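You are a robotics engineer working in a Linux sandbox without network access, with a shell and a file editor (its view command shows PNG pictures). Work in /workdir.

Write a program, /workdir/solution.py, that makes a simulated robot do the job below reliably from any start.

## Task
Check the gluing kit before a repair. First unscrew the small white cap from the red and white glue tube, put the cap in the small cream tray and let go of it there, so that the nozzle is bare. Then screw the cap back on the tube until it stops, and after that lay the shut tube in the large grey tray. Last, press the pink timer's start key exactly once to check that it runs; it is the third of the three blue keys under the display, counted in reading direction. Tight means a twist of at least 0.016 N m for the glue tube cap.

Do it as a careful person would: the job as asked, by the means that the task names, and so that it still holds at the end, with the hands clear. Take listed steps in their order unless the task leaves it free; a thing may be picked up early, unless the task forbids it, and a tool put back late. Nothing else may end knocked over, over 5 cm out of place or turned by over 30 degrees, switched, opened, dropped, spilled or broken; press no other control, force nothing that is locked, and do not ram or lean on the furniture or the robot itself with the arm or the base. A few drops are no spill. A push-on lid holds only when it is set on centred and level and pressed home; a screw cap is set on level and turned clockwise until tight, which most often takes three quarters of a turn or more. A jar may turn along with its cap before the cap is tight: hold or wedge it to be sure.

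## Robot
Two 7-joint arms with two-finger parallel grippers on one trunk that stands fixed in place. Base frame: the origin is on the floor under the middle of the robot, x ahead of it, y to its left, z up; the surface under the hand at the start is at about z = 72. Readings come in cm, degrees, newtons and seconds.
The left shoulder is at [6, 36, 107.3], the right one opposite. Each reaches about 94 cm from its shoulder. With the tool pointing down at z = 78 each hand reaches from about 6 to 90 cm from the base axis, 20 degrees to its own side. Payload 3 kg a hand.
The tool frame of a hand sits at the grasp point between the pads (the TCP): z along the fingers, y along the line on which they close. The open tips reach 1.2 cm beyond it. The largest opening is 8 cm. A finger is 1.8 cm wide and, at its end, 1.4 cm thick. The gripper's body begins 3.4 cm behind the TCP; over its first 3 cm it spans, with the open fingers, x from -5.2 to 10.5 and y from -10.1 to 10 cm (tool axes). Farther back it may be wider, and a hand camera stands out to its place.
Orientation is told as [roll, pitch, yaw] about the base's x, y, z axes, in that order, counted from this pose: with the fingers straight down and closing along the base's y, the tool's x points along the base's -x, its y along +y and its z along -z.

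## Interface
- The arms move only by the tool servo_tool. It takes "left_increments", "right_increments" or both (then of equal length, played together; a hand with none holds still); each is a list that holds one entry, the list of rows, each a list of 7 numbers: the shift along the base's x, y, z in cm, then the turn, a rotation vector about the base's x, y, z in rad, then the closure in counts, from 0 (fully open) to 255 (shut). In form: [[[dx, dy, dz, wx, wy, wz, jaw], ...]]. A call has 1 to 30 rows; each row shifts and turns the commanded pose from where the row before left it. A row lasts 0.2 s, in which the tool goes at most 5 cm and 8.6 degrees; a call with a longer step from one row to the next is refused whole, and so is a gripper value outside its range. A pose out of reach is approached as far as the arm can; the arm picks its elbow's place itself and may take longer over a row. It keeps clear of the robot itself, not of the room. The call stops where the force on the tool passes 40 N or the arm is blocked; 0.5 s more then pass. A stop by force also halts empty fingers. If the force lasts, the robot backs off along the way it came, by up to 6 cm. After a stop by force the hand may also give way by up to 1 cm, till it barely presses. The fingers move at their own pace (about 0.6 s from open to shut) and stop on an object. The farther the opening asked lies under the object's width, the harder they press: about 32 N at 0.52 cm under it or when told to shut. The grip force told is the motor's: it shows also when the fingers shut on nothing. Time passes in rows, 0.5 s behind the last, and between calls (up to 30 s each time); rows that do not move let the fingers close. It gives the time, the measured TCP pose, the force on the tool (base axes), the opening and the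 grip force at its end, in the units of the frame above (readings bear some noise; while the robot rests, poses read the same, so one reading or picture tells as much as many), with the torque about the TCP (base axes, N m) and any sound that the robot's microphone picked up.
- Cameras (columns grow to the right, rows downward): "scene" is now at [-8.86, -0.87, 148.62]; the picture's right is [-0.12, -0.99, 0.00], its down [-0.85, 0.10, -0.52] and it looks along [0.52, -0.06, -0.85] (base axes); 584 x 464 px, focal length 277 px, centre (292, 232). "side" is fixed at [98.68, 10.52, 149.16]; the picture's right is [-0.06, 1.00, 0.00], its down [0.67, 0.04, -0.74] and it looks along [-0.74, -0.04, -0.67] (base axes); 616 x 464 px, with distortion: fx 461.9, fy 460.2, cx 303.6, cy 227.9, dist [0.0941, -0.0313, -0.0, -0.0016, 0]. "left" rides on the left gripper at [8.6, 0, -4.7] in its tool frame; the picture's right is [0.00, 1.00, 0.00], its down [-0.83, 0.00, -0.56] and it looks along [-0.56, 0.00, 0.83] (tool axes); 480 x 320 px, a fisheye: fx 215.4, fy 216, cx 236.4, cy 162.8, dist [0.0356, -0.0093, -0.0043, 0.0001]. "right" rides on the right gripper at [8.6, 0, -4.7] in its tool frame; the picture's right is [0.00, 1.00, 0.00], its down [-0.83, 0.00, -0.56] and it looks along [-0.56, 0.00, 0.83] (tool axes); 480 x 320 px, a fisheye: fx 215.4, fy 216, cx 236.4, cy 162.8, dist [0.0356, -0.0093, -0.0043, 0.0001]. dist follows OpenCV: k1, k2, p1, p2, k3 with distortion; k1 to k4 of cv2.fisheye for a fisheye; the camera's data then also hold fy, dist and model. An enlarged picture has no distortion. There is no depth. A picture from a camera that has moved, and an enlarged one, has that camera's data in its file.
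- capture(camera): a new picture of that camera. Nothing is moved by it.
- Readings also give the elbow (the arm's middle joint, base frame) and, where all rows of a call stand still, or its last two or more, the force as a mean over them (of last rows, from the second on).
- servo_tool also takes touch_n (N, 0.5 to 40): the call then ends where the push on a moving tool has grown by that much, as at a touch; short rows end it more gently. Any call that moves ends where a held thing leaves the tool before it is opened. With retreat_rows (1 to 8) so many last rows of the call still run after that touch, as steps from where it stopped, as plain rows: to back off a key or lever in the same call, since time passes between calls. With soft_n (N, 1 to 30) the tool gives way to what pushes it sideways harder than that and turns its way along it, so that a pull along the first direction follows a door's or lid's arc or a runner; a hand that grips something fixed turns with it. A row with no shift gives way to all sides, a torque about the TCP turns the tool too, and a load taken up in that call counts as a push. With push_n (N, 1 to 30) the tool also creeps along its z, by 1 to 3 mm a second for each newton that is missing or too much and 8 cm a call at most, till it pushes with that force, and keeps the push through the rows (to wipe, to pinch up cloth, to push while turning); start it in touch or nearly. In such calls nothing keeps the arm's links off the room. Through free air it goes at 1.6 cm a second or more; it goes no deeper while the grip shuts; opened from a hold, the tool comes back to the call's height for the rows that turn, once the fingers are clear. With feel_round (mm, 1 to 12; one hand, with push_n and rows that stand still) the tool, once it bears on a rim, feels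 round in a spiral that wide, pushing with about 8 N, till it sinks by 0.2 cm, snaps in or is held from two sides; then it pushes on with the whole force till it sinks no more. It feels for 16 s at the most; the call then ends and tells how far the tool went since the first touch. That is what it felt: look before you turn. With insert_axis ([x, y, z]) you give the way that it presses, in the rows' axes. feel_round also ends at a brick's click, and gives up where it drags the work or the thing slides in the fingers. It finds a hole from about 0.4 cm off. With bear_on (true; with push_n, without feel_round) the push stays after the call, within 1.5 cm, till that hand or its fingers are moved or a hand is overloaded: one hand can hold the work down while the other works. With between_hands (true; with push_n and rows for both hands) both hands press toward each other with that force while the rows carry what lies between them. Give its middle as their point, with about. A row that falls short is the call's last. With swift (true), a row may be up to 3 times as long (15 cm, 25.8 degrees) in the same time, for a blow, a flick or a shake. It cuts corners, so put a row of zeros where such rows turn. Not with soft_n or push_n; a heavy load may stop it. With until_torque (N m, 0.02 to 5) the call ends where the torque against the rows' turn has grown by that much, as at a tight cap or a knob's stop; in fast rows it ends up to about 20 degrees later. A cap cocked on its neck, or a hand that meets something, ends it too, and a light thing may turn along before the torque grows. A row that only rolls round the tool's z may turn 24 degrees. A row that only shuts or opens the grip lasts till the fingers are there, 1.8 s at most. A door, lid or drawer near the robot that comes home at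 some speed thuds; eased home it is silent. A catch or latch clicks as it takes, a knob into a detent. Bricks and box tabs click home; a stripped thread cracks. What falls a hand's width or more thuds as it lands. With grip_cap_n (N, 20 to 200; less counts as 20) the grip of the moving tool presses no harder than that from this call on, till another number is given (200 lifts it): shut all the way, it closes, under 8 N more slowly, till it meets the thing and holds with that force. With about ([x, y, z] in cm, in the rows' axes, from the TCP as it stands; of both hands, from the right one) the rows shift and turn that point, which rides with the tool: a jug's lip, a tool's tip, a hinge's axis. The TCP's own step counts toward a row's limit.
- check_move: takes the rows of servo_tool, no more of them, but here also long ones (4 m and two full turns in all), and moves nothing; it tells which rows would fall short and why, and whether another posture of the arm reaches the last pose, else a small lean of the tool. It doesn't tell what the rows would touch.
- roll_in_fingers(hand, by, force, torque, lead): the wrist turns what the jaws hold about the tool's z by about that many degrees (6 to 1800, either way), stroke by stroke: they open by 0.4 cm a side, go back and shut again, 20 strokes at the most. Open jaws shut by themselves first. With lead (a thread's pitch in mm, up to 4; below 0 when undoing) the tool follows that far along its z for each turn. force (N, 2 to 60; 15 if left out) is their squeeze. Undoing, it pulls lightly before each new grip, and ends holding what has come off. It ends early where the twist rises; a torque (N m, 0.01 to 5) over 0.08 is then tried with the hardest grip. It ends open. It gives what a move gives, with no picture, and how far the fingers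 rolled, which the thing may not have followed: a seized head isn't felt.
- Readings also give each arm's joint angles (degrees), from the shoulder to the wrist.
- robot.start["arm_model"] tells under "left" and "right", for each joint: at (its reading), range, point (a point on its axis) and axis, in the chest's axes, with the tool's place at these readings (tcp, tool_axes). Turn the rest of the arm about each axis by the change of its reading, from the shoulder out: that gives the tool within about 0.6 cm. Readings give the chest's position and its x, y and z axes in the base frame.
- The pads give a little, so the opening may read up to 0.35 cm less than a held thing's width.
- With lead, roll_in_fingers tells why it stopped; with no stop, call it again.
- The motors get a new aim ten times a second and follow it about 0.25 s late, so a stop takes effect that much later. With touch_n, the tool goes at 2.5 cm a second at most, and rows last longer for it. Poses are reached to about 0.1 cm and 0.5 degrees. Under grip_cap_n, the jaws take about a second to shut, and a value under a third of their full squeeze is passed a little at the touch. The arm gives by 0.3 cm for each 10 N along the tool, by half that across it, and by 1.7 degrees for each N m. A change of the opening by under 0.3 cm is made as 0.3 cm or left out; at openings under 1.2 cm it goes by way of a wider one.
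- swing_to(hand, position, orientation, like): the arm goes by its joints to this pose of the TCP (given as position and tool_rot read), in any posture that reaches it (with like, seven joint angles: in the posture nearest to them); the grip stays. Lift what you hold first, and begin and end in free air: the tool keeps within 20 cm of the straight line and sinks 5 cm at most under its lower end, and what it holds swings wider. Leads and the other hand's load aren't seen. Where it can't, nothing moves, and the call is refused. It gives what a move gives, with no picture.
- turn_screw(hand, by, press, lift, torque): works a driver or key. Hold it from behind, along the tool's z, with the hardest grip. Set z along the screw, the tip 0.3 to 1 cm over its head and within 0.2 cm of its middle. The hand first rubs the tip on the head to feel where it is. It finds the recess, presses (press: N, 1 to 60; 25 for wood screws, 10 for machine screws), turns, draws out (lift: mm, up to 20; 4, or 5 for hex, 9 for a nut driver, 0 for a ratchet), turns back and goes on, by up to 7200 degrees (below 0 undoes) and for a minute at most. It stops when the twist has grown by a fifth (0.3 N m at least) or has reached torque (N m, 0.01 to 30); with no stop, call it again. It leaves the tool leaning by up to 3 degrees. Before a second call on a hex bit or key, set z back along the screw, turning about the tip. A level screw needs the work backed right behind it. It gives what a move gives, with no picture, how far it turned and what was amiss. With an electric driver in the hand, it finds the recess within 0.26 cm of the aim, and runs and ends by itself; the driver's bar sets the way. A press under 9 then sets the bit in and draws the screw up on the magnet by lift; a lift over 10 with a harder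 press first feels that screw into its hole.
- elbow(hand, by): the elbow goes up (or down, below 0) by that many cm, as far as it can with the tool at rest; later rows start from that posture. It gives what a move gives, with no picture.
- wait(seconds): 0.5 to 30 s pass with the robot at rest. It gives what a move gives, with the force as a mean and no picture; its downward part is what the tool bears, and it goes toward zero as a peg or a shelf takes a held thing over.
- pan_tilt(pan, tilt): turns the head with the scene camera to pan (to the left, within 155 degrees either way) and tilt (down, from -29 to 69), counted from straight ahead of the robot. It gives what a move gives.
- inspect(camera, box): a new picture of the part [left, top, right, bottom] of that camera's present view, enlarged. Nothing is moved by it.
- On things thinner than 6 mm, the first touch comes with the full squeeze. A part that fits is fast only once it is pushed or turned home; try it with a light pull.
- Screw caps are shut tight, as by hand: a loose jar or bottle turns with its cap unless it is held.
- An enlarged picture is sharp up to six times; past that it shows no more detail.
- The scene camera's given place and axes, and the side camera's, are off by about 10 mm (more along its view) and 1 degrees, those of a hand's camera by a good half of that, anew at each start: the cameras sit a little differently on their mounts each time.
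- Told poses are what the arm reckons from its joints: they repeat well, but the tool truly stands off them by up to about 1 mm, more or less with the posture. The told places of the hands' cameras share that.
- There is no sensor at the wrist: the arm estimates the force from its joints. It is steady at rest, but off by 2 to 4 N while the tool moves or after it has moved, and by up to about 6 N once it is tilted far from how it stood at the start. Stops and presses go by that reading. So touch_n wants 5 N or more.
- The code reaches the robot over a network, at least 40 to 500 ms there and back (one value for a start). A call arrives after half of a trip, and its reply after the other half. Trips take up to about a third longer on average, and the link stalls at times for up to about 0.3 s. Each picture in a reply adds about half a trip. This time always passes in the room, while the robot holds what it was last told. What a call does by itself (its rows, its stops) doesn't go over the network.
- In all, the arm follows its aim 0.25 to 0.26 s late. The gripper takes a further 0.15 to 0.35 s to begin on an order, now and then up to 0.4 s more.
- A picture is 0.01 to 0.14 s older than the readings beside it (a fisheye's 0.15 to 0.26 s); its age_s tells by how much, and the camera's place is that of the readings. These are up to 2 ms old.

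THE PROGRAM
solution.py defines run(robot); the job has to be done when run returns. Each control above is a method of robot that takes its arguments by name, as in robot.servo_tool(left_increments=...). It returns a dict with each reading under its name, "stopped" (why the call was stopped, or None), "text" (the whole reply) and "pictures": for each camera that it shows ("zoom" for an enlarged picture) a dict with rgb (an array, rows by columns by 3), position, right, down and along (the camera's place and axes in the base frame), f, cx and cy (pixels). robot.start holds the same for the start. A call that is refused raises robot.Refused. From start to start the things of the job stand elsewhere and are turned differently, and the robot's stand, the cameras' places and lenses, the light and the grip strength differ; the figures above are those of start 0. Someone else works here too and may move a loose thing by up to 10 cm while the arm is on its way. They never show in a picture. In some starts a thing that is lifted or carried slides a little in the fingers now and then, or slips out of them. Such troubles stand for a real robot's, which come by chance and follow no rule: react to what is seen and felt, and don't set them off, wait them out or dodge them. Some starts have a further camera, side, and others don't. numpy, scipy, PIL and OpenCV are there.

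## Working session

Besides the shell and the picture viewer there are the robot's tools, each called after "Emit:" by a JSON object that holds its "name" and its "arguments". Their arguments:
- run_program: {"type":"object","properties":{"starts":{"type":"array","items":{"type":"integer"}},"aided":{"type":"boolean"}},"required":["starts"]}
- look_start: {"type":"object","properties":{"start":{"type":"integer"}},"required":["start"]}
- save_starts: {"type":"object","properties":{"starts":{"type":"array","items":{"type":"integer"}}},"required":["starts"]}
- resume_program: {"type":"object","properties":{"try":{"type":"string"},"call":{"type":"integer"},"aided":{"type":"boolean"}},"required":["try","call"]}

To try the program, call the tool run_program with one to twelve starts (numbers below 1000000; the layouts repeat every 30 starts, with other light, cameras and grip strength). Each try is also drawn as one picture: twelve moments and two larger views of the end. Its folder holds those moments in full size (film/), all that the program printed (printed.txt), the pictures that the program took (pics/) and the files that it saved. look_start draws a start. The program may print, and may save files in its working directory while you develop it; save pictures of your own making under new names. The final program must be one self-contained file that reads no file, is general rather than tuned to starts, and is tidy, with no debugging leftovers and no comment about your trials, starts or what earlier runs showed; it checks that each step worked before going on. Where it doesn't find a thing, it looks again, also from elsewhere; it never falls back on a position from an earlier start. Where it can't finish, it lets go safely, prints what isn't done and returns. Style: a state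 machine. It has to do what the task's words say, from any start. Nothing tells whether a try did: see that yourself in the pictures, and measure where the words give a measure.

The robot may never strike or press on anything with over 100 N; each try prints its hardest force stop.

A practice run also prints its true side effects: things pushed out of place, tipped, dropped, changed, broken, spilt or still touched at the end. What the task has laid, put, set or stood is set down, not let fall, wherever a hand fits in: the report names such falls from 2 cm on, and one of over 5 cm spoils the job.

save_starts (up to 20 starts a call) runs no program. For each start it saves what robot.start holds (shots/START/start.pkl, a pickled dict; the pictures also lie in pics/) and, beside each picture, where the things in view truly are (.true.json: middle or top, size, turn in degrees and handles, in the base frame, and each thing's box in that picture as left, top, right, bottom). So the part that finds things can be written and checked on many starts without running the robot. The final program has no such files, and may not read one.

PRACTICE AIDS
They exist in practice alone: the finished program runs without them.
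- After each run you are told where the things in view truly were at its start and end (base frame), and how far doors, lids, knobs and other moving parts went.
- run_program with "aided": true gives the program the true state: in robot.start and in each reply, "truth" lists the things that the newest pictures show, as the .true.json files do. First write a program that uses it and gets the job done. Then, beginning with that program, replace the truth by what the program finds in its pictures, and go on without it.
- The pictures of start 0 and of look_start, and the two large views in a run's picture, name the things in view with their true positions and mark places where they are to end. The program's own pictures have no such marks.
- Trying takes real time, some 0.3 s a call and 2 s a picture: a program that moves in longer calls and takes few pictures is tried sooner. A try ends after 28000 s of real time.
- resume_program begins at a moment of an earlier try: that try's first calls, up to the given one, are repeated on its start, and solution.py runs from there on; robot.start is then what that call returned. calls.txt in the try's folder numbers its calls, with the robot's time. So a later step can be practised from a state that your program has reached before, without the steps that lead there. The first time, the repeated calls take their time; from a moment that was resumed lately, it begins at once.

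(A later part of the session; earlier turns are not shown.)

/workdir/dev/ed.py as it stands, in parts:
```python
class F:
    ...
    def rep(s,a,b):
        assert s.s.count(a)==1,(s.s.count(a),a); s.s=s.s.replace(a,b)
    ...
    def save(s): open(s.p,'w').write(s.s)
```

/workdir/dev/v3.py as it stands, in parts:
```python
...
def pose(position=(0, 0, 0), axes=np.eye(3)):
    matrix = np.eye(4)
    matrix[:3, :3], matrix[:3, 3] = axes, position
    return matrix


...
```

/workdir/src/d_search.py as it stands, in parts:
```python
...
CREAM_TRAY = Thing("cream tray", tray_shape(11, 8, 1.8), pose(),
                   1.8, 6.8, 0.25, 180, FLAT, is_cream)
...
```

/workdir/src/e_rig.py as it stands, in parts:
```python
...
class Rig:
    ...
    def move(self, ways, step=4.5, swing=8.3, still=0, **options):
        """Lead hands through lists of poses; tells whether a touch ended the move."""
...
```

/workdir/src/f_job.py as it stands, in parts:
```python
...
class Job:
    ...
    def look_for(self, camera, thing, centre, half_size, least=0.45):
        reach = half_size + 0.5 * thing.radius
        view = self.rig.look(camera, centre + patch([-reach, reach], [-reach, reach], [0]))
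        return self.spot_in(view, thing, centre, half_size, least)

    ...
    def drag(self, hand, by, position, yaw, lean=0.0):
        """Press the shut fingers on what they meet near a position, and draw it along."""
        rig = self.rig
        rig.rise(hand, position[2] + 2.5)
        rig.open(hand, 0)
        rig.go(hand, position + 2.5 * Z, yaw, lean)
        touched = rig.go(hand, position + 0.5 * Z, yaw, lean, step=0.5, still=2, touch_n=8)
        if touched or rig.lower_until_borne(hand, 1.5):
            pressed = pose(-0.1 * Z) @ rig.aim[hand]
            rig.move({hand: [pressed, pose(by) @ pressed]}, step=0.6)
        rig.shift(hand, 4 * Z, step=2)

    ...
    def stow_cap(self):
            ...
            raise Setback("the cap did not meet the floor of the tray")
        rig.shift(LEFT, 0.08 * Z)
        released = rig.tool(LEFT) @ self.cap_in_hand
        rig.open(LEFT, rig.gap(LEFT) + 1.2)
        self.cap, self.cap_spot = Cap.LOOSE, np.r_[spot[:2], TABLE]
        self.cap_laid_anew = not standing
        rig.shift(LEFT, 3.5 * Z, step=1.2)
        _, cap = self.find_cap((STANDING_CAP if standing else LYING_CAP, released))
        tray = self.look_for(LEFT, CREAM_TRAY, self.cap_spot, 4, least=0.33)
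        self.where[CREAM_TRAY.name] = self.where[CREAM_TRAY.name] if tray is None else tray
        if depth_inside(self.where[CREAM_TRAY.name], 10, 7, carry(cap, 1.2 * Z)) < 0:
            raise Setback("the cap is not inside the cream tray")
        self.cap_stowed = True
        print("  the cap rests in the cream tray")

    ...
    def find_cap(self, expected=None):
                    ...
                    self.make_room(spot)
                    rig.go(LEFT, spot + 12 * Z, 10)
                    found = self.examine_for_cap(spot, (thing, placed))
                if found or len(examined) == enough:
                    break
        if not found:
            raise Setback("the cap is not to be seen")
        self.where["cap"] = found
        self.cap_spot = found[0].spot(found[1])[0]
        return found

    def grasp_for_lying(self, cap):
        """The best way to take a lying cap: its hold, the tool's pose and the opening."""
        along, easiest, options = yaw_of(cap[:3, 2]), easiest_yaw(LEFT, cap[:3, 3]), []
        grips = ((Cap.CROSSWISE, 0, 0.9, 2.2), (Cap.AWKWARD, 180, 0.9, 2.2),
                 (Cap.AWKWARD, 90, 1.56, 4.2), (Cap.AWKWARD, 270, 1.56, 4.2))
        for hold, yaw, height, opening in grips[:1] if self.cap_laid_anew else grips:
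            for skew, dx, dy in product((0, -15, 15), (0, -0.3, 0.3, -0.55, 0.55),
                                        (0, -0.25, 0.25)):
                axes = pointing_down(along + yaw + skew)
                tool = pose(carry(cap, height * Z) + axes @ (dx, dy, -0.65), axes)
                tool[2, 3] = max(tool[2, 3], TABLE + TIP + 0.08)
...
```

```bash
cd /workdir; cat src/e_rig.py; cat dev/exp_wall.py dev/hooks.py dev/faults.py dev/res.py
```

```text
# ----------------------------------------------------------------- the robot

HANDS = LEFT, RIGHT = "left", "right"
SHOULDER = {LEFT: np.array([6.0, 36.0]), RIGHT: np.array([6.0, -36.0])}
MIRROR = {LEFT: -1, RIGHT: 1}
TIP = 1.2               # the finger tips reach so far beyond the tool's origin
SHOULDER_HEIGHT = 107.3
WRIST = 20.7, 8.8       # the wrist lies so far behind the tool's origin, and so far off its axis
ARM_SPAN = 70.8         # from the shoulder to the wrist, with the elbow still a little bent
REACH, LEANING_REACH = 78, 85       # from the shoulder, with the fingers down or leaning outward
GRIP_FORCE = 20


class Setback(Exception):
    """A step did not work; it may be tried again."""


class Stopped(Setback):
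    """The robot ended a move early."""


class Slipped(Setback):
    """What a hand held has left its fingers."""

    def __init__(self, hand):
        super().__init__(f"the {hand} hand lost what it held")
        self.hand = hand


def yaw_and_lean(tool):
    return yaw_of(tool[:3, 1]) - 90, float(np.degrees(np.arctan2(tool[2, 0], -tool[2, 2])))


def easiest_yaw(hand, position):
    """The yaw of a hand at a position with its wrist in the middle of its range."""
    return yaw_of(position[:2] - SHOULDER[hand]) + 45 * MIRROR[hand]


def easy_yaw(hand, position, yaw, period=360):
    """Of the yaws that count as the same, the nearest to the easiest."""
    return wrap(yaw, easiest_yaw(hand, position) - period / 2, period)


def within_reach(hand, position):
    """The nearest place that a hand can get to with its fingers down."""
    out = position[:2] - SHOULDER[hand]
    return np.r_[SHOULDER[hand] + out * min(1, REACH / np.linalg.norm(out)), position[2]]


def stretched(hand, tool):
    """A pose of the tool, with the fingers leaning outward if the arm needs that to reach it."""
    out = tool[:3, 3] - np.r_[SHOULDER[hand], SHOULDER_HEIGHT]
    for lean in np.arange(0, 28, 0.5):
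        axes = turn(unit(np.cross(out, Z)), lean) @ tool[:3, :3]
        across, along = np.linalg.norm(out @ axes[:, :2]), out @ axes[:, 2]
        if np.hypot(along - WRIST[0], across - WRIST[1]) < ARM_SPAN:
            return pose(tool[:3, 3], axes)
    return tool


class Rig:
    """The robot, with its latest readings, its commanded poses and its cameras' true mounts."""

    def __init__(self, robot):
        self.robot = robot
        self.reading = dict(robot.start)
        self.lenses = dict(robot.start["pictures"])
        self.mount = dict.fromkeys(HANDS, MOUNT)
        self.clicks = 0                             # how many the microphone has picked up
        self.least_gap = dict.fromkeys(HANDS)       # set while a hand holds something
        self.opening = {hand: self.gap(hand) for hand in HANDS}
        self.aim = {hand: told_eye(self.lenses[hand]) @ inverse(MOUNT) for hand in HANDS}
        self.bias = {hand: self.reading[hand + "_position"] - self.aim[hand][:3, 3]
                     for hand in HANDS}

    def call(self, control, **arguments):
        try:
            reply = getattr(self.robot, control)(**arguments)
        except self.robot.Refused as refusal:
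            self.aim = {hand: self.tool(hand) for hand in HANDS}
            raise Setback(f"{control} was refused: {refusal}") from refusal
        self.clicks += str(reply.get("heard")).count("click")
        if LEFT + "_position" in reply:
            self.reading = reply
        return reply

    def tool(self, hand):
        turned = Rotation.from_euler("xyz", self.reading[hand + "_tool_rot"], degrees=True)
        return pose(self.reading[hand + "_position"] - self.bias[hand],
                    turned.as_matrix() @ pointing_down(0))

    def lag(self, hand):
        return self.tool(hand)[:3, 3] - self.aim[hand][:3, 3]

    def gap(self, hand):
        return self.reading[hand + "_finger_gap"]

    def force(self, hand):
        return np.array(self.reading.get(hand + "_mean force", self.reading[hand + "_force"]))

    def wrist(self, hand):
        return self.reading[hand + "_joint angles"][6]

    def rows(self, hand, way, step, swing):
        """Increments that lead through poses; the robot takes shifts in whole 0.01 cm."""
        rows = []
        for wanted in way:
            start, goal = self.aim[hand], stretched(hand, wanted)
            twist = Rotation.from_matrix(goal[:3, :3] @ start[:3, :3].T).as_rotvec()
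            count = int(np.ceil(max(np.linalg.norm(goal[:3, 3] - start[:3, 3]) / step,
                                    np.degrees(np.linalg.norm(twist)) / swing, 1)))
            places = np.linspace(start[:3, 3], goal[:3, 3], count + 1).round(2)
            rows += [np.r_[shift, twist / count] for shift in np.diff(places, axis=0)]
            self.aim[hand] = goal
        return rows

    def move(self, ways, step=4.5, swing=8.3, still=0, **options):
        """Lead hands through lists of poses; tells whether a touch ended the move."""
        rows = {hand: self.rows(hand, way, step, swing) for hand, way in ways.items()}
        count = max(max(map(len, rows.values())) + still, 1)
        for hand in rows:
            jaw = float(np.clip(255 * (1 - self.opening[hand] / 8), 0, 255))
            rows[hand] = [[*map(float, row), jaw]
                          for row in rows[hand] + [np.zeros(6)] * (count - len(rows[hand]))]
        for first in range(0, count, 30):
            lists = {hand + "_increments": [some[first:first + 30]] for hand, some in rows.items()}
            stopped = self.call("servo_tool", **lists, **options)["stopped"]
            if stopped:
                self.call("wait", seconds=0.5)
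                self.aim.update({hand: self.tool(hand) for hand in rows})
            self.check_holds()
            if stopped and "touch_n" in options and "as much as was asked" in stopped:
                return True
            if stopped:
                raise Stopped(f"the move was stopped: {stopped}")
        for hand in rows:
            twist = Rotation.from_matrix(self.aim[hand][:3, :3].T @ self.tool(hand)[:3, :3])
            if np.linalg.norm(self.lag(hand)) > 1.5 or twist.magnitude() > 0.1:
                self.aim[hand] = self.tool(hand)
                raise Setback(f"the {hand} arm fell short of its aim")
        return False

    def check_holds(self):
        for hand, least in self.least_gap.items():
            if least and self.gap(hand) < least:
                self.least_gap[hand] = None
                raise Slipped(hand)

    def open(self, hand, opening):
        """Bring the fingers to an opening; a stop halts them, so they get a second order."""
        self.least_gap[hand], self.opening[hand] = None, opening
        try:
            self.move({hand: []}, grip_cap_n=GRIP_FORCE)
        except Stopped:
            self.move({hand: []}, grip_cap_n=GRIP_FORCE)

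    def grasp(self, hand, least, most):
        """Shut the fingers gently; tells whether they hold something of the expected width."""
        wide = self.opening[hand]
        try:
            self.open(hand, 0)
        except Setback:
            self.open(hand, wide)
            raise
        if self.gap(hand) > most:
            self.call("wait", seconds=1)
        if least < self.gap(hand) < most:
            self.least_gap[hand] = 0.6 * least
        return self.least_gap[hand] is not None

    def route(self, hand, *stops):
        """Poses through stops (position, yaw, lean) that turn the way the wrist can go."""
        here, (yaw, lean) = self.aim[hand][:3, 3], yaw_and_lean(self.aim[hand])
        by_wrist = yaw_of(here[:2] - SHOULDER[hand]) - MIRROR[hand] * self.wrist(hand)
        last, way = np.r_[here, wrap(yaw, by_wrist - 180), lean], []
        for position, yaw, lean in stops:
            stop = np.r_[position, yaw, lean]
            count = int(max(abs(stop - last)[3:]) // 60) + 1
            way += [pose(point[:3], pointing_down(*point[3:]))
                    for point in np.linspace(last, stop, count + 1)[1:]]
            last = stop
        return way

    def go(self, hand, position, yaw, lean=0.0, **options):
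        return self.move({hand: self.route(hand, (position, yaw, lean))}, **options)

    def shift(self, hand, by, **options):
        return self.move({hand: [pose(by) @ self.aim[hand]]}, **options)

    def rise(self, hand, height):
        if self.aim[hand][2, 3] < height - 0.1:
            self.shift(hand, (height - self.aim[hand][2, 3]) * Z, step=3)

    def spin(self, hand, angle, lead=0.0, swing=23, still=0):
        """Roll a downward hand anticlockwise, seen from above; it rises by the lead each turn."""
        angles = np.linspace(0, angle, int(abs(angle) // 100) + 2)[1:]
        way = [self.aim[hand] @ nudge((0, 0, -lead * a / 360, 0, 0, -a)) for a in angles]
        self.move({hand: way}, swing=swing, still=still)

    def roll(self, hand, angle, torque, lead):
        """Screw on what is between the fingers; tells how far, and whether the twist ended it."""
        self.least_gap[hand] = None
        reply = self.call("roll_in_fingers", hand=hand, by=angle, torque=torque, lead=10 * lead)
        self.aim[hand], self.opening[hand] = self.tool(hand), self.gap(hand)
        self.check_holds()
        return reply["fingers rolled"], "twist" in (reply["stopped"] or "")

    def lower_until_borne(self, hand, depth):
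        """Go down in short steps till the hand feels a rest; tells whether it did."""
        unloaded = self.force(hand)[2]
        for _ in range(int(np.ceil(depth / 0.15))):
            self.shift(hand, -0.15 * Z, still=2)
            if self.force(hand)[2] > unloaded + 2.5:
                return True
            unloaded = min(unloaded, self.force(hand)[2])
        return False

    def look(self, camera, points=None):
        """A view of a camera, enlarged to show the given points."""
        if points is None:
            picture = self.lenses[camera] = self.call("capture", camera=camera)["pictures"][camera]
        else:
            lens = self.lenses[camera]
            eye = self.tool(camera) @ self.mount[camera] if camera in HANDS else told_eye(lens)
            spots = pixels(lens, carry(inverse(eye), points))
            size = np.array(np.shape(lens["rgb"])[1::-1])
            half = np.clip(np.ptp(spots, axis=0).max() / 2 + 6, 28, size.min() / 2 - 1)
            middle = np.clip((spots.min(axis=0) + spots.max(axis=0)) / 2, half, size - half)
            box = [int(value) for value in (*(middle - half), *(middle + half))]
            picture = self.call("inspect", camera=camera, box=box)["pictures"]["zoom"]
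        if camera not in HANDS:
            return View(picture, told_eye(picture))
        tool = told_eye(picture) @ inverse(MOUNT)
        return View(picture, tool @ self.mount[camera], tool)

    def calibrate(self):
        """Find how each hand's camera truly sits, from where it shows the empty fingers."""
        shots = {hand: [] for hand in HANDS}
        for opening in (2.4, 6.5):
            self.opening.update(dict.fromkeys(HANDS, opening))
            self.move({hand: [] for hand in HANDS})
            self.call("wait", seconds=0.5)
            for hand in HANDS:
                reach = opening / 2 + 2.4
                corners = carry(self.tool(hand), patch([-1, 1], [-reach, reach], [-1.5, 1.8]))
                shots[hand].append((self.look(hand, corners), fingers_shape(self.gap(hand))))
        for hand in HANDS:
            step, shares = fit(lambda step: [(view, shape, inverse(MOUNT @ nudge(step)))
                                             for view, shape in shots[hand]], MOUNT_SPREAD)
            if shares.mean() < 0.45:
                raise Setback(f"the {hand} camera does not show its fingers clearly")
            self.mount[hand] = MOUNT @ nudge(step)


def _truth_cap(rig):
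    o = rig.call("capture", camera=LEFT)
    return [(x["centre"], x.get("tilt"), x.get("yaw")) for x in o.get("truth") or [] if x["name"] == "glue tube cap" and "centre" in x]
def _exp(self):
    rig = self.rig; rng = np.random.default_rng(SEED); self.cap_stowed = True; self.cap_laid_anew = False
    for trial in range(TRIALS):
        n = 0; t0 = rig.reading["clock"]
        while self.cap in (Cap.LOOSE, Cap.AWKWARD) and n < 9:
            n += 1
            try: (self.fetch_cap if self.cap is Cap.LOOSE else self.stow_cap)()
            except Setback as s:
                print("    ", s); self.note(s)
                if "not to be seen" in str(s): n += 4
        print(trial, "->", self.cap.name, "visits", n, "%.0f s" % (rig.reading["clock"] - t0))
        if self.cap in (Cap.LOOSE, Cap.AWKWARD): break
        tray = self.where[CREAM_TRAY.name]; spot, yaw = CREAM_TRAY.spot(tray)
        sx, sy = rng.choice([-1, 1], 2); R = turn(Z, yaw)
        try:
            rig.go(LEFT, spot + 6 * Z, easy_yaw(LEFT, spot, yaw + rng.choice([0, 90]) + rng.uniform(-25, 25), 180))
            rig.shift(LEFT, -3.2 * Z, step=1.5); rig.open(LEFT, rig.gap(LEFT) + 1.3); rig.shift(LEFT, 4 * Z); rig.open(LEFT, 0)
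            self.cap, self.cap_spot = Cap.LOOSE, spot.copy(); rig.opening[LEFT] = 2.6
            thing, cap = self.find_cap((LYING_CAP, rig.tool(LEFT) @ self.cap_in_hand)); self.where.pop("cap")
            c = thing.spot(cap)[0]; goal = spot + R @ (sx * rng.choice([4.0, 4.0, 1.0]), sy * rng.choice([2.8, 2.8, 1.0]), 0)
            way = unit(goal - c); y = easy_yaw(LEFT, c, yaw_of(way), 180); rig.open(LEFT, 0)
            h = 4.1 if thing is STANDING_CAP else 1.6
            rig.go(LEFT, c - 2.4 * way + 5 * Z, y); rig.go(LEFT, c - 2.4 * way + h * Z, y, step=1, touch_n=8)
            rig.go(LEFT, goal - (2.3 if h < 2 else 1.0) * way + h * Z, y, step=0.8, touch_n=6); rig.shift(LEFT, -0.5 * way + 5 * Z, step=2)
            tc = _truth_cap(rig)
            if tc: print("  placed", (R.T @ (np.array(tc[0][0]) - spot))[:2].round(1), "tilt", tc[0][1], "yaw", round(wrap(tc[0][2] - yaw)))
            rig.opening[LEFT] = 2.6
        except Setback as s: print("  setup:", s); self.note(s)
Job.run = _exp


# ======== development hooks ========
import pickle, sys, traceback, time
np.set_printoptions(precision=2, suppress=True, linewidth=200)
REC = []; DBG = []; KNOWN = {}
def dbg(*a): DBG.append(" ".join(str(x) for x in a))
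_fit = fit
OVER = []
def fit(scene, spread, search=True):
    v, sh = _fit(scene, spread, search)
    f = sys._getframe(1); who = f.f_code.co_name + "<" + f.f_back.f_code.co_name
    items = []
    for view, shape, placed in scene(v):
        rows = shape(inverse(placed)[:3, 3]); items.append((view.lens.get("n", -1), pixels(view.lens, carry(placed, rows[:, :3])).astype(np.float32)))
    OVER.append((who, sh, items))
    dbg("   fit", len(OVER) - 1, who, "pics", sorted({n for n, _ in items}), "v", v, "sh", sh)
    return v, sh
class Spy:
    def __init__(s, robot):
        s.r = robot; s.start = robot.start; s.Refused = robot.Refused; s.n = 0; s.pics = 0
        REC.append(("start", {}, robot.start))
    def __getattr__(s, name):
        def call(**k):
            o = getattr(s.r, name)(**k); s.n += 1
            for p in (o.get("pictures") or {}).values(): p["n"] = s.pics; s.pics += 1
            REC.append((name, k, o))
            f = sys._getframe(1); names = []
            while f and len(names) < 7:
                names.append(f.f_code.co_name); f = f.f_back
            who = "<".join([n for n in names if n not in ("call", "move", "run", "<module>", "drop", "_faulty")][:2])
            if "left_position" in o:
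                g = lambda h, n: np.array(o.get(h + "_mean " + n, o[h + "_" + n]))
                hs = "".join(h[0].upper() for h in HANDS if h + "_increments" in k)
                dbg(s.n, "%.1f" % o["clock"], who, hs, "L", np.array(o["left_position"]), "y%.0f" % o["left_tool_rot"][2], "j%.0f" % o["left_joint angles"][6], "g", o["left_finger_gap"], "F", g("left", "force").round(1), "| R", np.array(o["right_position"]).round(1), "j%.0f" % o["right_joint angles"][6], "g", o["right_finger_gap"], "F", g("right", "force").round(1), "Mz", o["right_moment"][2], o["stopped"] or "", {a: b for a, b in o.items() if not a.startswith(("left_", "right_", "chest", "head", "stopped")) and a not in ("text", "clock", "pictures", "truth") and "joints allow" not in a} or "")
            else:
                t = {x["name"]: x for x in o.get("truth") or [] if "centre" in x}
                dbg(s.n, "pic", s.pics - 1, k["camera"], who, *[f"{n[-4:]} {t[n]['centre']} t{t[n].get('tilt')} y{t[n].get('yaw')}" for n in ("glue tube", "glue tube cap") if n in t])
            return o
        return call
_print = print
def print(*a):
    _print(*a); dbg("##", *a)
def prepare(job): pass
RESUME = None
STATES = {}
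_next = Job.next_state
def _snap(self):
    import copy
    d = {k: v for k, v in self.__dict__.items() if k != "rig"}; d["cap"] = self.cap.name; d["where"] = dict(self.where)
    if "cap" in d["where"]: d["where"]["cap"] = (d["where"]["cap"][0].name, d["where"]["cap"][1])
    r = {k: v for k, v in self.rig.__dict__.items() if k != "robot"}
    STATES[self.rig.robot.n] = copy.deepcopy((d, r)); st = _next(self); dbg("STATE", st.name, "call", self.rig.robot.n)
    return st
Job.next_state = _snap
def restore(spy, run, call):
    d, r = pickle.load(open(f"/workdir/runs/{run}/states.pkl", "rb"))[call]
    job = Job.__new__(Job); job.__dict__.update(d); job.rig = Rig.__new__(Rig); job.rig.__dict__.update(r); job.rig.robot = spy; spy.n = call; job.rig.__dict__.setdefault('clicks', 0)
    job.cap = Cap[d["cap"]]
    if "cap" in job.where: job.where["cap"] = ({t.name: t for t in (STANDING_CAP, LYING_CAP)}[job.where["cap"][0]], job.where["cap"][1])
    return job
def run(robot):
    try:
        job = restore(Spy(robot), *RESUME) if RESUME else Job(Spy(robot)); prepare(job); job.run()
    except Exception:
        print(traceback.format_exc()[-900:])
    finally:
        open("dbg.txt", "w").write("\n".join(DBG) + "\n")
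        pickle.dump((REC, OVER), open("rec.pkl", "wb")); pickle.dump(STATES, open("states.pkl", "wb"))

import os, re
START = int(re.search(r"start(\d+)", os.getcwd()).group(1))
PLANS = {"A": [("STOW_CAP", "go<approach", LEFT, 0.5)], "B": [("SEAT_CAP", "go<seat_cap", LEFT, 0.5)],
         "C": [("UNSCREW", "hold_tube_up", RIGHT, 0.7)], "D": [("STOW_CAP", "go<make_room", RIGHT, 0.5)],
         "E": [("LAY_TUBE", "lay_tube<", RIGHT, 0.3)], "F": [("SEAT_CAP", "bring_left_over", LEFT, 1.0)],
         "H": [("SEAT_CAP", "shift<rise", LEFT, 0.5)], "I": [("LAY_TUBE", "lay_tube<", RIGHT, 0.9)], "G": []}
TODO = [list(f) for c in CHOICE.get(START, "") for f in PLANS[c]]
NOW = [None]
_snap2 = Job.next_state
def _snap3(self):
    st = _snap2(self); NOW[0] = st.name
    if "G" in CHOICE.get(START, "") and st.name == "FETCH_TUBE" and not hasattr(self, "_g"):
        self._g = 1; rng = np.random.default_rng(START)
        for k in self.where: self.where[k] = pose(9.5 * heading(rng.uniform(0, 360))) @ self.where[k]
    return st
Job.next_state = _snap3
_ga = Spy.__getattr__
def _faulty(s, name):
    call = _ga(s, name)
    if name != "servo_tool": return call
    f = sys._getframe(1); names = []
    while f and len(names) < 7:
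        names.append(f.f_code.co_name); f = f.f_back
    who = "<".join([n for n in names if n not in ("call", "move", "run", "<module>")][:2])
    for t in TODO:
        if t[0] == NOW[0] and who.startswith(t[1]):
            TODO.remove(t)
            def drop(**k):
                key = t[2] + "_increments"; rows = k[key][0]
                n = max(1, int(len(rows) * t[3])); rows = [list(r) for r in rows[:n + 2]]
                for r in rows[max(n - 2, 0):]: r[6] = 100.0
                call(**{key: [rows]})
                call(**{key: [[[0] * 6 + [100.0]]]}); o = dict(call(**{key: [[[0] * 6 + [255.0]]]}))
                o["stopped"] = "injected slip"; print("  INJECTED", t); return o
            return drop
    return call
Spy.__getattr__ = _faulty

PLANS_FAR = globals().get("FAR", {})      # start: (distance wanted for the tray or None, knock the cap)
_snap4 = Job.next_state
def _snap5(self):
    st = _snap4(self); rig = self.rig
    far, knock = PLANS_FAR.get(START, (None, False))
    if far and st.name == "FETCH_TUBE" and not hasattr(self, "_t"):
        self._t = 1; tray = self.where[CREAM_TRAY.name]; spot, yaw = CREAM_TRAY.spot(tray)
        out = np.r_[spot[:2] - SHOULDER[LEFT], 0]; more = far - np.linalg.norm(out); out = unit(out)
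        inside = max(s for s in np.arange(0, 6, 0.1) if depth_inside(tray, 10, 7, spot + s * out) > 1.2)
        p = np.r_[spot[:2], TABLE] + inside * out
        rig.opening[RIGHT] = 0; rig.go(RIGHT, p + 12 * Z - out, 20); rig.go(RIGHT, p + 2.0 * Z - out, 20, step=1.5)
        rig.go(RIGHT, p + 2.0 * Z + more * out, 20, step=0.5); rig.shift(RIGHT, -0.7 * out); rig.shift(RIGHT, 18 * Z, step=2)
        print("  INJECTED tray push", more)
    if knock and st.name == "FETCH_CAP" and not hasattr(self, "_k"):
        self._k = 1; spot = self.cap_spot.copy(); spot[2] = TABLE
        out = turn(Z, knock) @ unit(np.r_[spot[:2] - SHOULDER[LEFT], 0]); yaw = easy_yaw(LEFT, spot, yaw_of(out), 180)
        rig.open(LEFT, 0); rig.go(LEFT, spot - 2 * out + 8 * Z, yaw); rig.go(LEFT, spot - 2 * out + 3.9 * Z, yaw, step=1.5)
        rig.go(LEFT, spot + 0.3 * out + 3.9 * Z, yaw, step=0.6); rig.shift(LEFT, 5 * Z, step=2); del self.where["cap"]
        print("  INJECTED knock")
    return st
Job.next_state = _snap5
RESUME=("026_start106",65)
SEED=2;TRIALS=10
```

```bash
cd /workdir; ls runs | tail -5; d=$(ls -d runs/040*); grep -n -i "stopped\|passed\|40 N\|##" $d/dbg.txt | cut -c1-260 | tail -40
```

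```text
038_start215
038_start236
038_start266
039_start106
040_start106
874:591 752.8 go<find_cap L L [65.97 -8.8  93.05] y-23 j24 g 2.6 F [ 0.6 -1.  -1.1] | R [ 47.4 -31.5  88.9] j-165 g 2.34 F [-6.2 -5.7  0.9] Mz -0.57  {'stops so far': '2, the hardest at 40 N'}
876:593 754.9 go<find_cap L L [63.06 -8.7  84.04] y10 j59 g 2.6 F [-1.1 -0.6 -0.5] | R [ 47.4 -31.5  88.9] j-165 g 2.34 F [-5.8 -5.7  1. ] Mz -0.49  {'stops so far': '2, the hardest at 40 N'}
877:594 755.9 go<view_cap L L [63.01 -8.69 80.55] y10 j59 g 2.6 F [ 0.8 -0.4 -0.5] | R [ 47.4 -31.5  88.9] j-165 g 2.34 F [-5.8 -5.8  1.1] Mz -0.5  {'stops so far': '2, the hardest at 40 N'}
879:596 757.4 spin<view_cap L L [63.01 -8.68 80.54] y-50 j4 g 2.6 F [ 0.3 -0.7 -0.7] | R [ 47.4 -31.5  88.9] j-165 g 2.34 F [-6.2 -5.9  1.1] Mz -0.53  {'stops so far': '2, the hardest at 40 N'}
891:598 760.3 pick_cap_up<fetch_cap L L [63.22 -9.07 76.78] y-2 j48 g 2.2 F [-0.6 -0.8 -0.7] | R [ 47.4 -31.5  88.9] j-165 g 2.34 F [-6.2 -5.7  1. ] Mz -0.65  {'stops so far': '2, the hardest at 40 N'}
894:600 762.2 go<pick_cap_up L L [63.24 -9.05 75.03] y-2 j48 g 2.2 F [ 0.5  0.4 -0.2] | R [ 47.4 -31.5  88.9] j-165 g 2.34 F [-6.3 -5.6  0.8] Mz -0.68 stopped in row 6 (left hand): the force on the tool changed by as much as was asked; the commanded pose now l
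895:601 763.3 go<pick_cap_up  L [63.24 -9.04 75.03] y-2 j48 g 2.2 F [0.5 0.3 0.1] | R [ 47.4 -31.5  88.9] j-165 g 2.34 F [-6.2 -5.4  0.8] Mz -0.67  {'stops so far': '2, the hardest at 40 N'}
896:602 764.1 shift<pick_cap_up L L [63.22 -9.   75.26] y-2 j48 g 2.2 F [ 0.7 -0.1 -0.1] | R [ 47.4 -31.5  88.9] j-165 g 2.34 F [-6.4 -5.4  0.8] Mz -0.69  {'stops so far': '2, the hardest at 40 N'}
897:603 765.6 open<grasp L L [63.22 -8.99 75.24] y-2 j48 g 0.0 F [ 0.7 -0.2 -0.2] | R [ 47.4 -31.5  88.9] j-165 g 2.34 F [-6.2 -5.4  0.8] Mz -0.69  {'stops so far': '2, the hardest at 40 N'}
898:604 766.6 open<pick_cap_up L L [63.23 -8.99 75.24] y-2 j48 g 2.2 F [ 0.7 -0.2 -0.2] | R [ 47.4 -31.5  88.9] j-165 g 2.34 F [-6.2 -5.4  0.8] Mz -0.68  {'stops so far': '2, the hardest at 40 N'}
899:605 767.5 shift<rise L L [63.13 -8.97 77.12] y-2 j48 g 2.2 F [-0.4 -1.3 -0.5] | R [ 47.4 -31.5  88.9] j-165 g 2.34 F [-6.  -5.6  0.8] Mz -0.65  {'stops so far': '2, the hardest at 40 N'}
900:606 769.0 open<drag L L [63.21 -9.02 77.2 ] y-2 j48 g 0.0 F [-0.4 -1.3 -0.2] | R [ 47.4 -31.5  88.9] j-165 g 2.34 F [-6.2 -5.7  0.7] Mz -0.65  {'stops so far': '2, the hardest at 40 N'}
901:607 772.8 go<drag L L [61.98 -9.07 77.24] y-120 j-60 g 0.0 F [-0.2 -0.9 -1.7] | R [ 47.4 -31.5  88.9] j-165 g 2.34 F [-6.8 -6.5  0.5] Mz -0.61  {'stops so far': '2, the hardest at 40 N'}
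902:608 774.6 go<drag L L [61.83 -9.1  75.12] y-120 j-59 g 0.0 F [ 0.9 -1.3 -0.5] | R [ 47.4 -31.5  88.9] j-165 g 2.34 F [-6.7 -6.2  0.5] Mz -0.61  {'stops so far': '2, the hardest at 40 N'}
903:609 775.8 shift<lower_until_borne L L [61.95 -9.12 75.03] y-120 j-59 g 0.0 F [ 1.  -1.2 -0.2] | R [ 47.4 -31.5  88.9] j-165 g 2.34 F [-6.8 -6.2  0.5] Mz -0.62  {'stops so far': '2, the hardest at 40 N'}
904:610 776.9 shift<lower_until_borne L L [61.86 -9.14 74.99] y-120 j-59 g 0.0 F [ 1.1 -1.1  1.8] | R [ 47.4 -31.5  88.9] j-165 g 2.34 F [-6.7 -6.2  0.5] Mz -0.6  {'stops so far': '2, the hardest at 40 N'}
905:611 778.1 shift<lower_until_borne L L [61.86 -9.14 74.97] y-120 j-59 g 0.0 F [ 0.  -0.1  4.7] | R [ 47.4 -31.5  88.9] j-165 g 2.34 F [-6.7 -6.2  0.5] Mz -0.61  {'stops so far': '2, the hardest at 40 N'}
906:612 779.9 drag<drag_cap_clear L L [64.25 -9.14 74.81] y-120 j-63 g 0.0 F [-8.2  0.3  6.8] | R [ 47.4 -31.5  88.9] j-165 g 2.34 F [-6.6 -5.8  0.2] Mz -0.77  {'stops so far': '2, the hardest at 40 N'}
907:613 780.9 shift<drag L L [64.4  -9.06 78.62] y-120 j-63 g 0.0 F [-0.6  0.2 -0.9] | R [ 47.4 -31.5  88.9] j-165 g 2.34 F [-6.  -5.8  0. ] Mz -0.73  {'stops so far': '2, the hardest at 40 N'}
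908:614 782.3 go<view_cap L L [65.31 -9.02 80.51] y-120 j-64 g 2.6 F [-0.8  0.1 -0.7] | R [ 47.4 -31.5  88.9] j-165 g 2.34 F [-6.  -5.9  0. ] Mz -0.74  {'stops so far': '2, the hardest at 40 N'}
910:616 784.0 spin<view_cap L L [65.26 -8.98 80.5 ] y180 j-122 g 2.6 F [ 0.1 -0.8  0.4] | R [ 47.4 -31.5  88.9] j-165 g 2.34 F [-6.3 -5.9  0.2] Mz -0.8  {'stops so far': '2, the hardest at 40 N'}
924:##      the fingers could not get round the cap where it lay
925:618 786.1 pick_cap_up<fetch_cap L L [63.   -9.34 76.54] y178 j-120 g 2.2 F [0.5 0.3 0.1] | R [ 47.4 -31.5  88.9] j-165 g 2.34 F [-5.6 -5.9  0.4] Mz -0.7  {'stops so far': '2, the hardest at 40 N'}
928:620 787.9 go<pick_cap_up L L [63.02 -9.37 74.99] y178 j-120 g 2.2 F [ 0.2 -0.9  0.8] | R [ 47.4 -31.5  88.9] j-165 g 2.34 F [-5.7 -6.   0.3] Mz -0.72 stopped in row 5 (left hand): the force on the tool changed by as much as was asked; the commanded pose no
929:621 788.9 go<pick_cap_up  L [63.04 -9.35 74.99] y178 j-120 g 2.2 F [ 0.2 -0.9  0.8] | R [ 47.4 -31.5  88.9] j-165 g 2.34 F [-5.6 -6.1  0.3] Mz -0.72  {'stops so far': '2, the hardest at 40 N'}
930:622 789.7 shift<pick_cap_up L L [63.03 -9.34 75.23] y178 j-120 g 2.2 F [ 0.6 -1.1 -0.3] | R [ 47.4 -31.5  88.9] j-165 g 2.34 F [-5.7 -6.   0.4] Mz -0.72  {'stops so far': '2, the hardest at 40 N'}
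931:623 791.5 open<grasp L L [63.02 -9.34 75.21] y178 j-120 g 0.0 F [ 0.5 -1.1 -0.3] | R [ 47.4 -31.5  88.9] j-165 g 2.34 F [-5.6 -6.1  0.3] Mz -0.74  {'stops so far': '2, the hardest at 40 N'}
932:624 792.6 open<pick_cap_up L L [63.02 -9.35 75.21] y178 j-120 g 2.2 F [ 0.5 -1.  -0.3] | R [ 47.4 -31.5  88.9] j-165 g 2.34 F [-5.6 -6.1  0.3] Mz -0.72  {'stops so far': '2, the hardest at 40 N'}
933:625 793.5 shift<rise L L [63.11 -9.29 77.08] y178 j-120 g 2.2 F [ 0.8 -0.3  0.2] | R [ 47.4 -31.5  88.9] j-165 g 2.34 F [-5.8 -6.   0.3] Mz -0.76  {'stops so far': '2, the hardest at 40 N'}
934:626 795.0 open<drag L L [63.04 -9.31 77.06] y178 j-120 g 0.0 F [ 0.7 -0.3  0.4] | R [ 47.4 -31.5  88.9] j-165 g 2.34 F [-5.7 -5.9  0.3] Mz -0.72  {'stops so far': '2, the hardest at 40 N'}
935:627 797.2 go<drag L L [61.79 -9.4  77.05] y-120 j-60 g 0.0 F [ 0.  -1.   1.1] | R [ 47.4 -31.5  88.9] j-165 g 2.34 F [-6.  -6.2  0.3] Mz -0.7  {'stops so far': '2, the hardest at 40 N'}
936:628 799.0 go<drag L L [61.81 -9.37 75.1 ] y-120 j-60 g 0.0 F [0.5 0.1 0.4] | R [ 47.4 -31.5  88.9] j-165 g 2.34 F [-6.  -6.2  0.4] Mz -0.71  {'stops so far': '2, the hardest at 40 N'}
937:629 800.1 shift<lower_until_borne L L [61.83 -9.38 74.99] y-120 j-60 g 0.0 F [0.4 0.2 2.5] | R [ 47.4 -31.5  88.9] j-165 g 2.34 F [-6.  -6.2  0.4] Mz -0.69  {'stops so far': '2, the hardest at 40 N'}
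938:630 801.3 shift<lower_until_borne L L [61.83 -9.38 74.97] y-120 j-60 g 0.0 F [-0.4  1.   4.9] | R [ 47.4 -31.5  88.9] j-165 g 2.34 F [-6.  -6.2  0.4] Mz -0.7  {'stops so far': '2, the hardest at 40 N'}
939:631 803.1 drag<drag_cap_clear L L [64.09 -9.48 75.03] y-121 j-64 g 0.0 F [-7.9  0.6  9.3] | R [ 47.4 -31.5  89. ] j-165 g 2.34 F [-5.8 -6.5  0.4] Mz -0.7  {'stops so far': '2, the hardest at 40 N'}
940:632 804.0 shift<drag L L [64.32 -9.32 78.62] y-120 j-64 g 0.0 F [-0.4  0.2 -0.5] | R [ 47.4 -31.5  88.9] j-165 g 2.34 F [-5.4 -6.   0.6] Mz -0.77  {'stops so far': '2, the hardest at 40 N'}
941:633 805.5 go<view_cap L L [65.25 -9.36 80.53] y-120 j-65 g 2.6 F [-0.6  0.  -0.3] | R [ 47.4 -31.5  88.9] j-165 g 2.34 F [-5.7 -5.7  0.5] Mz -0.76  {'stops so far': '2, the hardest at 40 N'}
943:635 807.0 spin<view_cap L L [65.24 -9.32 80.54] y180 j-122 g 2.6 F [-0.3 -1.7 -0.8] | R [ 47.4 -31.5  88.9] j-165 g 2.34 F [-5.6 -5.9  0.5] Mz -0.7  {'stops so far': '2, the hardest at 40 N'}
957:##      the fingers could not get round the cap where it lay
958:## 9 -> LOOSE visits 9 263 s
```

```bash
cd /workdir; d=$(ls -d runs/040*); grep -n -B4 "stopped in row" $d/dbg.txt | grep -v "as much as was asked" | grep -B4 "stopped in row" | cut -c1-330 | tail -24; cat dev/ed.py
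```

```text
866-584 742.3 shift<lower_until_borne L L [62.11 -8.7  75.  ] y-120 j-59 g 0.0 F [ 0.8 -1.1 -0.6] | R [ 47.4 -31.5  88.9] j-165 g 2.34 F [-5.4 -5.6  0.6] Mz -0.57  
867-585 743.5 shift<lower_until_borne L L [62.11 -8.69 74.79] y-120 j-59 g 0.0 F [ 1.  -1.  -0.9] | R [ 47.4 -31.5  88.9] j-165 g 2.34 F [-5.4 -5.5  0.6] Mz -0.59  
868-586 744.7 shift<lower_until_borne L L [62.13 -8.7  74.66] y-120 j-59 g 0.0 F [ 0.7 -0.9 -0.6] | R [ 47.4 -31.5  88.9] j-165 g 2.34 F [-5.4 -5.5  0.6] Mz -0.58  
869-587 745.9 shift<lower_until_borne L L [62.13 -8.7  74.66] y-120 j-59 g 0.0 F [-0.7  0.3  3. ] | R [ 47.4 -31.5  88.9] j-165 g 2.34 F [-5.4 -5.6  0.6] Mz -0.58  
870:588 746.9 drag<drag_cap_clear L L [62.09 -8.7  74.69] y-120 j-59 g 0.99 F [-0.3 -1.2 -1.5] | R [ 47.4 -31.5  88.9] j-165 g 2.34 F [-5.6 -5.4  0.7] Mz -0.59 stopped in row 3 (left hand): the force on the tool passed its limit at 40 N (the readings are from after the stop); the commanded pose is now the measured one {'stops so
871-589 747.9 drag<drag_cap_clear  L [62.18 -8.71 74.68] y-120 j-59 g 0.0 F [-1.1 -1.1  0.6] | R [ 47.4 -31.5  88.9] j-165 g 2.34 F [-5.6 -5.5  0.6] Mz -0.57 stopped (left hand): the force on the tool passed its limit at 40 N (the readings are from after the stop); the commanded pose is now the measured one {'stops so far': '2, 
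872:##      the move was stopped: stopped in row 3 (left hand): the force on the tool passed its limit at 40 N (the readings are from after the stop); the commanded pose is now the measured one
class F:
    def __init__(s,p): s.p='/workdir/'+p; s.s=open(s.p).read()
    def rep(s,a,b):
        assert s.s.count(a)==1,(s.s.count(a),a); s.s=s.s.replace(a,b)
    def between(s,a,b,new):
        i=s.s.index(a); j=s.s.index(b,i); s.s=s.s[:i]+new+s.s[j:]
    def save(s): open(s.p,'w').write(s.s)
```

```bash
cd /workdir; python3 - <<'E'
import sys; sys.path.insert(0,'dev')
from ed import F
f=F('src/f_job.py')
f.rep('''        tray = self.look_for(LEFT, CREAM_TRAY, self.cap_spot, 4, least=0.33)
        self.where[CREAM_TRAY.name] = self.where[CREAM_TRAY.name] if tray is None else tray
''','')
f.rep('''        self.cap_spot = found[0].spot(found[1])[0]
        return found
''','''        self.cap_spot = found[0].spot(found[1])[0]
        self.remeasure_cream_tray()
        return found

    def remeasure_cream_tray(self):
        """Look at the cream tray again if the cap is near it: a light touch can shift it."""
        if CREAM_TRAY.name in self.where:
            spot = CREAM_TRAY.spot(self.where[CREAM_TRAY.name])[0]
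            if np.linalg.norm(spot - self.cap_spot) < 11:
                tray = self.look_for(LEFT, CREAM_TRAY, spot, 4, least=0.33)
                if tray is not None:
                    self.where[CREAM_TRAY.name] = tray
''')
f.rep('''            rig.move({hand: [pressed, pose(by) @ pressed]}, step=0.6)
''','''            rig.move({hand: [pressed, pose(by) @ pressed]}, step=0.5, touch_n=18)
''')
f.save()
E
printf 'RESUME=("026_start106",65)\nSEED=2;TRIALS=10\n' > dev/res.py; dev/build.sh dev/hooks.py dev/res.py dev/exp_wall.py; cat src/d_search.py | sed -n 1,200p
```

```text
1921 solution.py

# ----------------------------------------------------------------- searching

TABLE = 72.0


@dataclass(frozen=True)
class Thing:
    """How a thing looks when it rests on the table."""
    name: str
    shape: object
    rest: np.ndarray        # the pose of its shape, from the spot of the table under its middle
    level: float            # the height over the table of most of its outline
    radius: float
    cell: float             # the fineness of the search
    period: float           # the turn after which it looks the same
    spread: tuple           # how far the fit may stray from what the search gave
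    looks_right: object     # a test of its colours
    propped: tuple = None   # how far the fit may stray if the thing leans on something

    def at(self, x, y, yaw):
        return pose((x, y, TABLE), turn(Z, yaw)) @ self.rest

    def spot(self, placed):
        """The point of the table under the middle of the thing, and its yaw."""
        on_table = placed @ inverse(self.rest)
        return np.r_[on_table[:2, 3], TABLE], yaw_of(on_table[:3, 0])


def tints_at(view, placed, points):
    """The tints at some points of a thing; not a number if most are out of view."""
    spots = np.rint(view.pixels(carry(placed, points))).astype(int)
    spots = spots[((spots >= 0) & (spots < view.rgb.shape[1::-1])).all(axis=1)]
    if len(spots) < len(points) / 4:
        return np.full((1, 3), np.nan)
    return tints(view.rgb[None, spots[:, 1], spots[:, 0]])[0]


def colour_at(view, placed, points):
    return np.median(tints_at(view, placed, points), axis=0)


def tray_colour(view, placed, length, width, height):
    """How a tray differs from the table round it: in brightness, in blueness, in gaudiness."""
    inside = patch(np.linspace(-0.4, 0.4, 9) * length, np.linspace(-0.4, 0.4, 7) * width, [height])
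    outside = rectangle(length + 3 + height, width + 3 + height, 0, 12)[:, :3]
    round_it = tints_at(view, placed, outside)
    table = np.median(round_it[np.argsort(round_it[:, 0])[len(round_it) // 2:]], axis=0)
    difference = tints_at(view, placed, inside) - table
    bright, _, blue = np.median(difference, axis=0)
    return bright, blue, np.percentile(np.hypot(difference[:, 1], difference[:, 2]), 65)


def is_cream(view, placed):
    bright, blue, gaudy = tray_colour(view, placed, 11, 8, 1.8)
    return bright > -0.3 and blue > -0.05 and gaudy < 0.15


def is_grey(view, placed):
    bright, blue, gaudy = tray_colour(view, placed, 26, 18, 5)
    return bright < 0.2 and blue > 0.02 and gaudy < 0.35


def is_red_and_white(view, placed):
    tail, label = (colour_at(view, placed, patch([0], [-0.4, 0, 0.4], np.linspace(low, high, 5)))
                   for low, high in ((-11.3, -9), (-6.3, -4.8)))
    return tail[1] > 0.3 and label[1] < 0.5 * tail[1]


def is_pink_and_blue(view, placed):
    keys = colour_at(view, placed, patch([-0.2, 0.2], [-2, 0, 2], [0]))
    face = colour_at(view, placed, patch([-0.8, 0, 0.8], [-3.1, -1, 1, 3.1], [-0.2]))
    return face[1] > 0.1 and keys[1] < face[1] - 0.1 and keys[2] > face[2] - 0.1


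def is_white(view, placed):
    body = colour_at(view, placed, patch([-0.15, 0.15], [-0.15, 0.15], np.linspace(0.4, 2.8, 7)))
    round_it = colour_at(view, placed, patch([-1.6, 1.6], [-1.6, 1.6], [0, 1, 2, 3]))
    bright, red, blue = body - round_it
    return bright > -0.45 and abs(red) < 0.15 and -0.08 < blue < 0.3


FLAT = (0.5, 0.5, 0.2, 1.5, 1.5, 3)
TUBE = Thing("glue tube", tube_shape, pose((5.2, 0, 1.27), frame(turn(Y, -5) @ X, Z)),
             0.7, 7.0, 0.22, 360, (0.2, 0.4, 0.5, 3, 1.5, 4), is_red_and_white,
             propped=(1.5, 0.7, 1.2, 4, 9, 12))
CREAM_TRAY = Thing("cream tray", tray_shape(11, 8, 1.8), pose(),
                   1.8, 6.8, 0.25, 180, FLAT, is_cream)
GREY_TRAY = Thing("grey tray", tray_shape(26, 18, 5, DARK), pose(),
                  5.0, 15.8, 0.4, 180, FLAT, is_grey)
TIMER = Thing("timer", timer_shape, pose((-2.6, 0, 2.35), turn(Y, -TIMER_SLOPE)),
              2.8, 4.5, 0.25, 360, (0.4, 0.4, 0.3, 1, 1, 4), is_pink_and_blue)
STANDING_CAP = Thing("standing cap", cap_shape, pose((0, 0, 0.3)),
                     1.8, 1.8, 0.08, 1, (0.15, 0.15, 0.25, 3, 3), is_white)
LYING_CAP = Thing("lying cap", cap_shape, pose((-1.55, 0, 0.8), frame(turn(Y, 4) @ X, Z)),
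                  0.7, 1.8, 0.1, 360, (0.2, 0.15, 0.15, 6, 4), is_white)


def edge_fields(view, xs, ys, level):
    """Edge directions in a top view: of any edge, of brightness and of redness."""
    grid = view.pixels(patch(xs, ys, [level])).reshape(len(ys), len(xs), 2).astype(np.float32)
    top = cv2.remap(view.rgb, grid, None, cv2.INTER_LINEAR, borderMode=cv2.BORDER_REPLICATE)
    gx, gy = gradients(tints(top), 1.0)
    slope = (gx + 1j * gy) * ((grid > 0) & (grid < view.rgb.shape[1::-1])).all(axis=2)[..., None]
    doubled = (slope ** 2).sum(axis=2)
    faint = max(0.025, 2 * float(np.median(abs(doubled))) ** 0.5)
    fields = [doubled / (abs(doubled) + faint ** 2)]
    fields += [slope[..., i] / np.hypot(abs(slope[..., i]), 2 * faint) for i in (0, 1)]
    return [[cv2.GaussianBlur(part.astype(np.float32), (0, 0), 1.0) for part in (f.real, f.imag)]
            for f in fields]


def search_tile(view, thing, centre, half_size):
    """Scores and poses of the best matches of a thing's outline in a small part of the table."""
    cell = thing.cell
    margin, half = int(1.5 * thing.radius / cell) + 2, int(half_size / cell)
    xs, ys = (middle + cell * np.arange(-half - margin, half + margin + 1) for middle in centre[:2])
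    level, eye, size = TABLE + thing.level, view.eye[:3, 3], 2 * half + 1
    fields = edge_fields(view, xs, ys, level)
    steps = max(1, round(np.radians(thing.period) * thing.radius / cell / 4))
    best, best_yaw = np.full((size, size), -1.0, np.float32), np.zeros((size, size))
    for yaw in np.arange(steps) * thing.period / steps:
        placed = thing.at(centre[0], centre[1], yaw)
        rows = thing.shape(carry(inverse(placed), eye))

        def cast(points):
            rays = carry(placed, points) - eye
            flat = eye + rays * (level - eye[2]) / rays[:, 2:] - centre
            return (flat[:, 0] + 1j * flat[:, 1]) / cell

        spots = cast(rows[:, :3])
        normals = 1j * (cast(rows[:, :3] + 0.01 * rows[:, 3:6]) - spots)
        way_out = cast(rows[:, :3] + 0.01 * rows[:, 6:9]) - spots
        normals *= np.sign((normals.conj() * way_out).real + 1e-12) / (abs(normals) + 1e-12)
        sign = rows[:, 9] + rows[:, 10]
        wanted = np.where(sign == 0, normals ** 2, -2 * sign * normals)
        kinds = (abs(rows[:, 9]) + 2 * abs(rows[:, 10])).astype(int)
        corners = np.rint(np.c_[spots.imag, spots.real]).clip(-margin, margin).astype(int) + margin
        score = np.zeros_like(best)
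        for (row, column), kind, direction in zip(corners, kinds, wanted.tolist()):
            for field, weight in zip(fields[kind], (direction.real, direction.imag)):
                score += weight / len(rows) * field[row:row + size, column:column + size]
        best_yaw[score > best] = yaw
        best = np.maximum(best, score)

    found = []
    for _ in range(6):
        row, column = np.unravel_index(best.argmax(), best.shape)
        found.append((float(best[row, column]),
                      thing.at(xs[column + margin], ys[row + margin], best_yaw[row, column])))
        cv2.circle(best, (int(column), int(row)), int(0.5 * thing.radius / cell), -1, -1)
    return found


def search(view, thing, centre, half_size):
    """Scores and poses of what looks like the thing round a point, the best first."""
    largest = 0.17 * (view.eye[2, 3] - TABLE) * (2 if thing.level < 1 else 1)
    half_size = np.broadcast_to(half_size, 2)
    counts = np.ceil(half_size / largest).astype(int)
    xs, ys = (middle + half * ((2 * np.arange(count) + 1) / count - 1)
              for middle, half, count in zip(centre, half_size, counts))
    found = [match for tile in patch(xs, ys, [TABLE])
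             for match in search_tile(view, thing, tile, max(half_size / counts))]
    found.sort(key=lambda match: -match[0])
    return [match for match in found[:24] if thing.looks_right(view, match[1])]


def refine(views, shape, placed, spread, search=True):
    """Fit a shape to some views; the pose, and the share of its outline that was found."""
    seen_from = [inverse(view.eye) @ placed for view in views]
    step, shares = fit(lambda step: [(view, shape, start @ nudge(step))
                                     for view, start in zip(views, seen_from)], spread, search)
    return placed @ nudge(step), float(shares.mean())


def settle(view, thing, placed):
    """Fit a thing to a view; one that fits badly may be propped up on something."""
    level = leaning = refine([view], thing.shape, placed, thing.spread)
    if thing.propped and level[1] < 0.68:
        for _ in range(3):
            leaning = refine([view], thing.shape, leaning[0], thing.propped)
    return leaning if leaning[1] > level[1] + 0.1 else level
```

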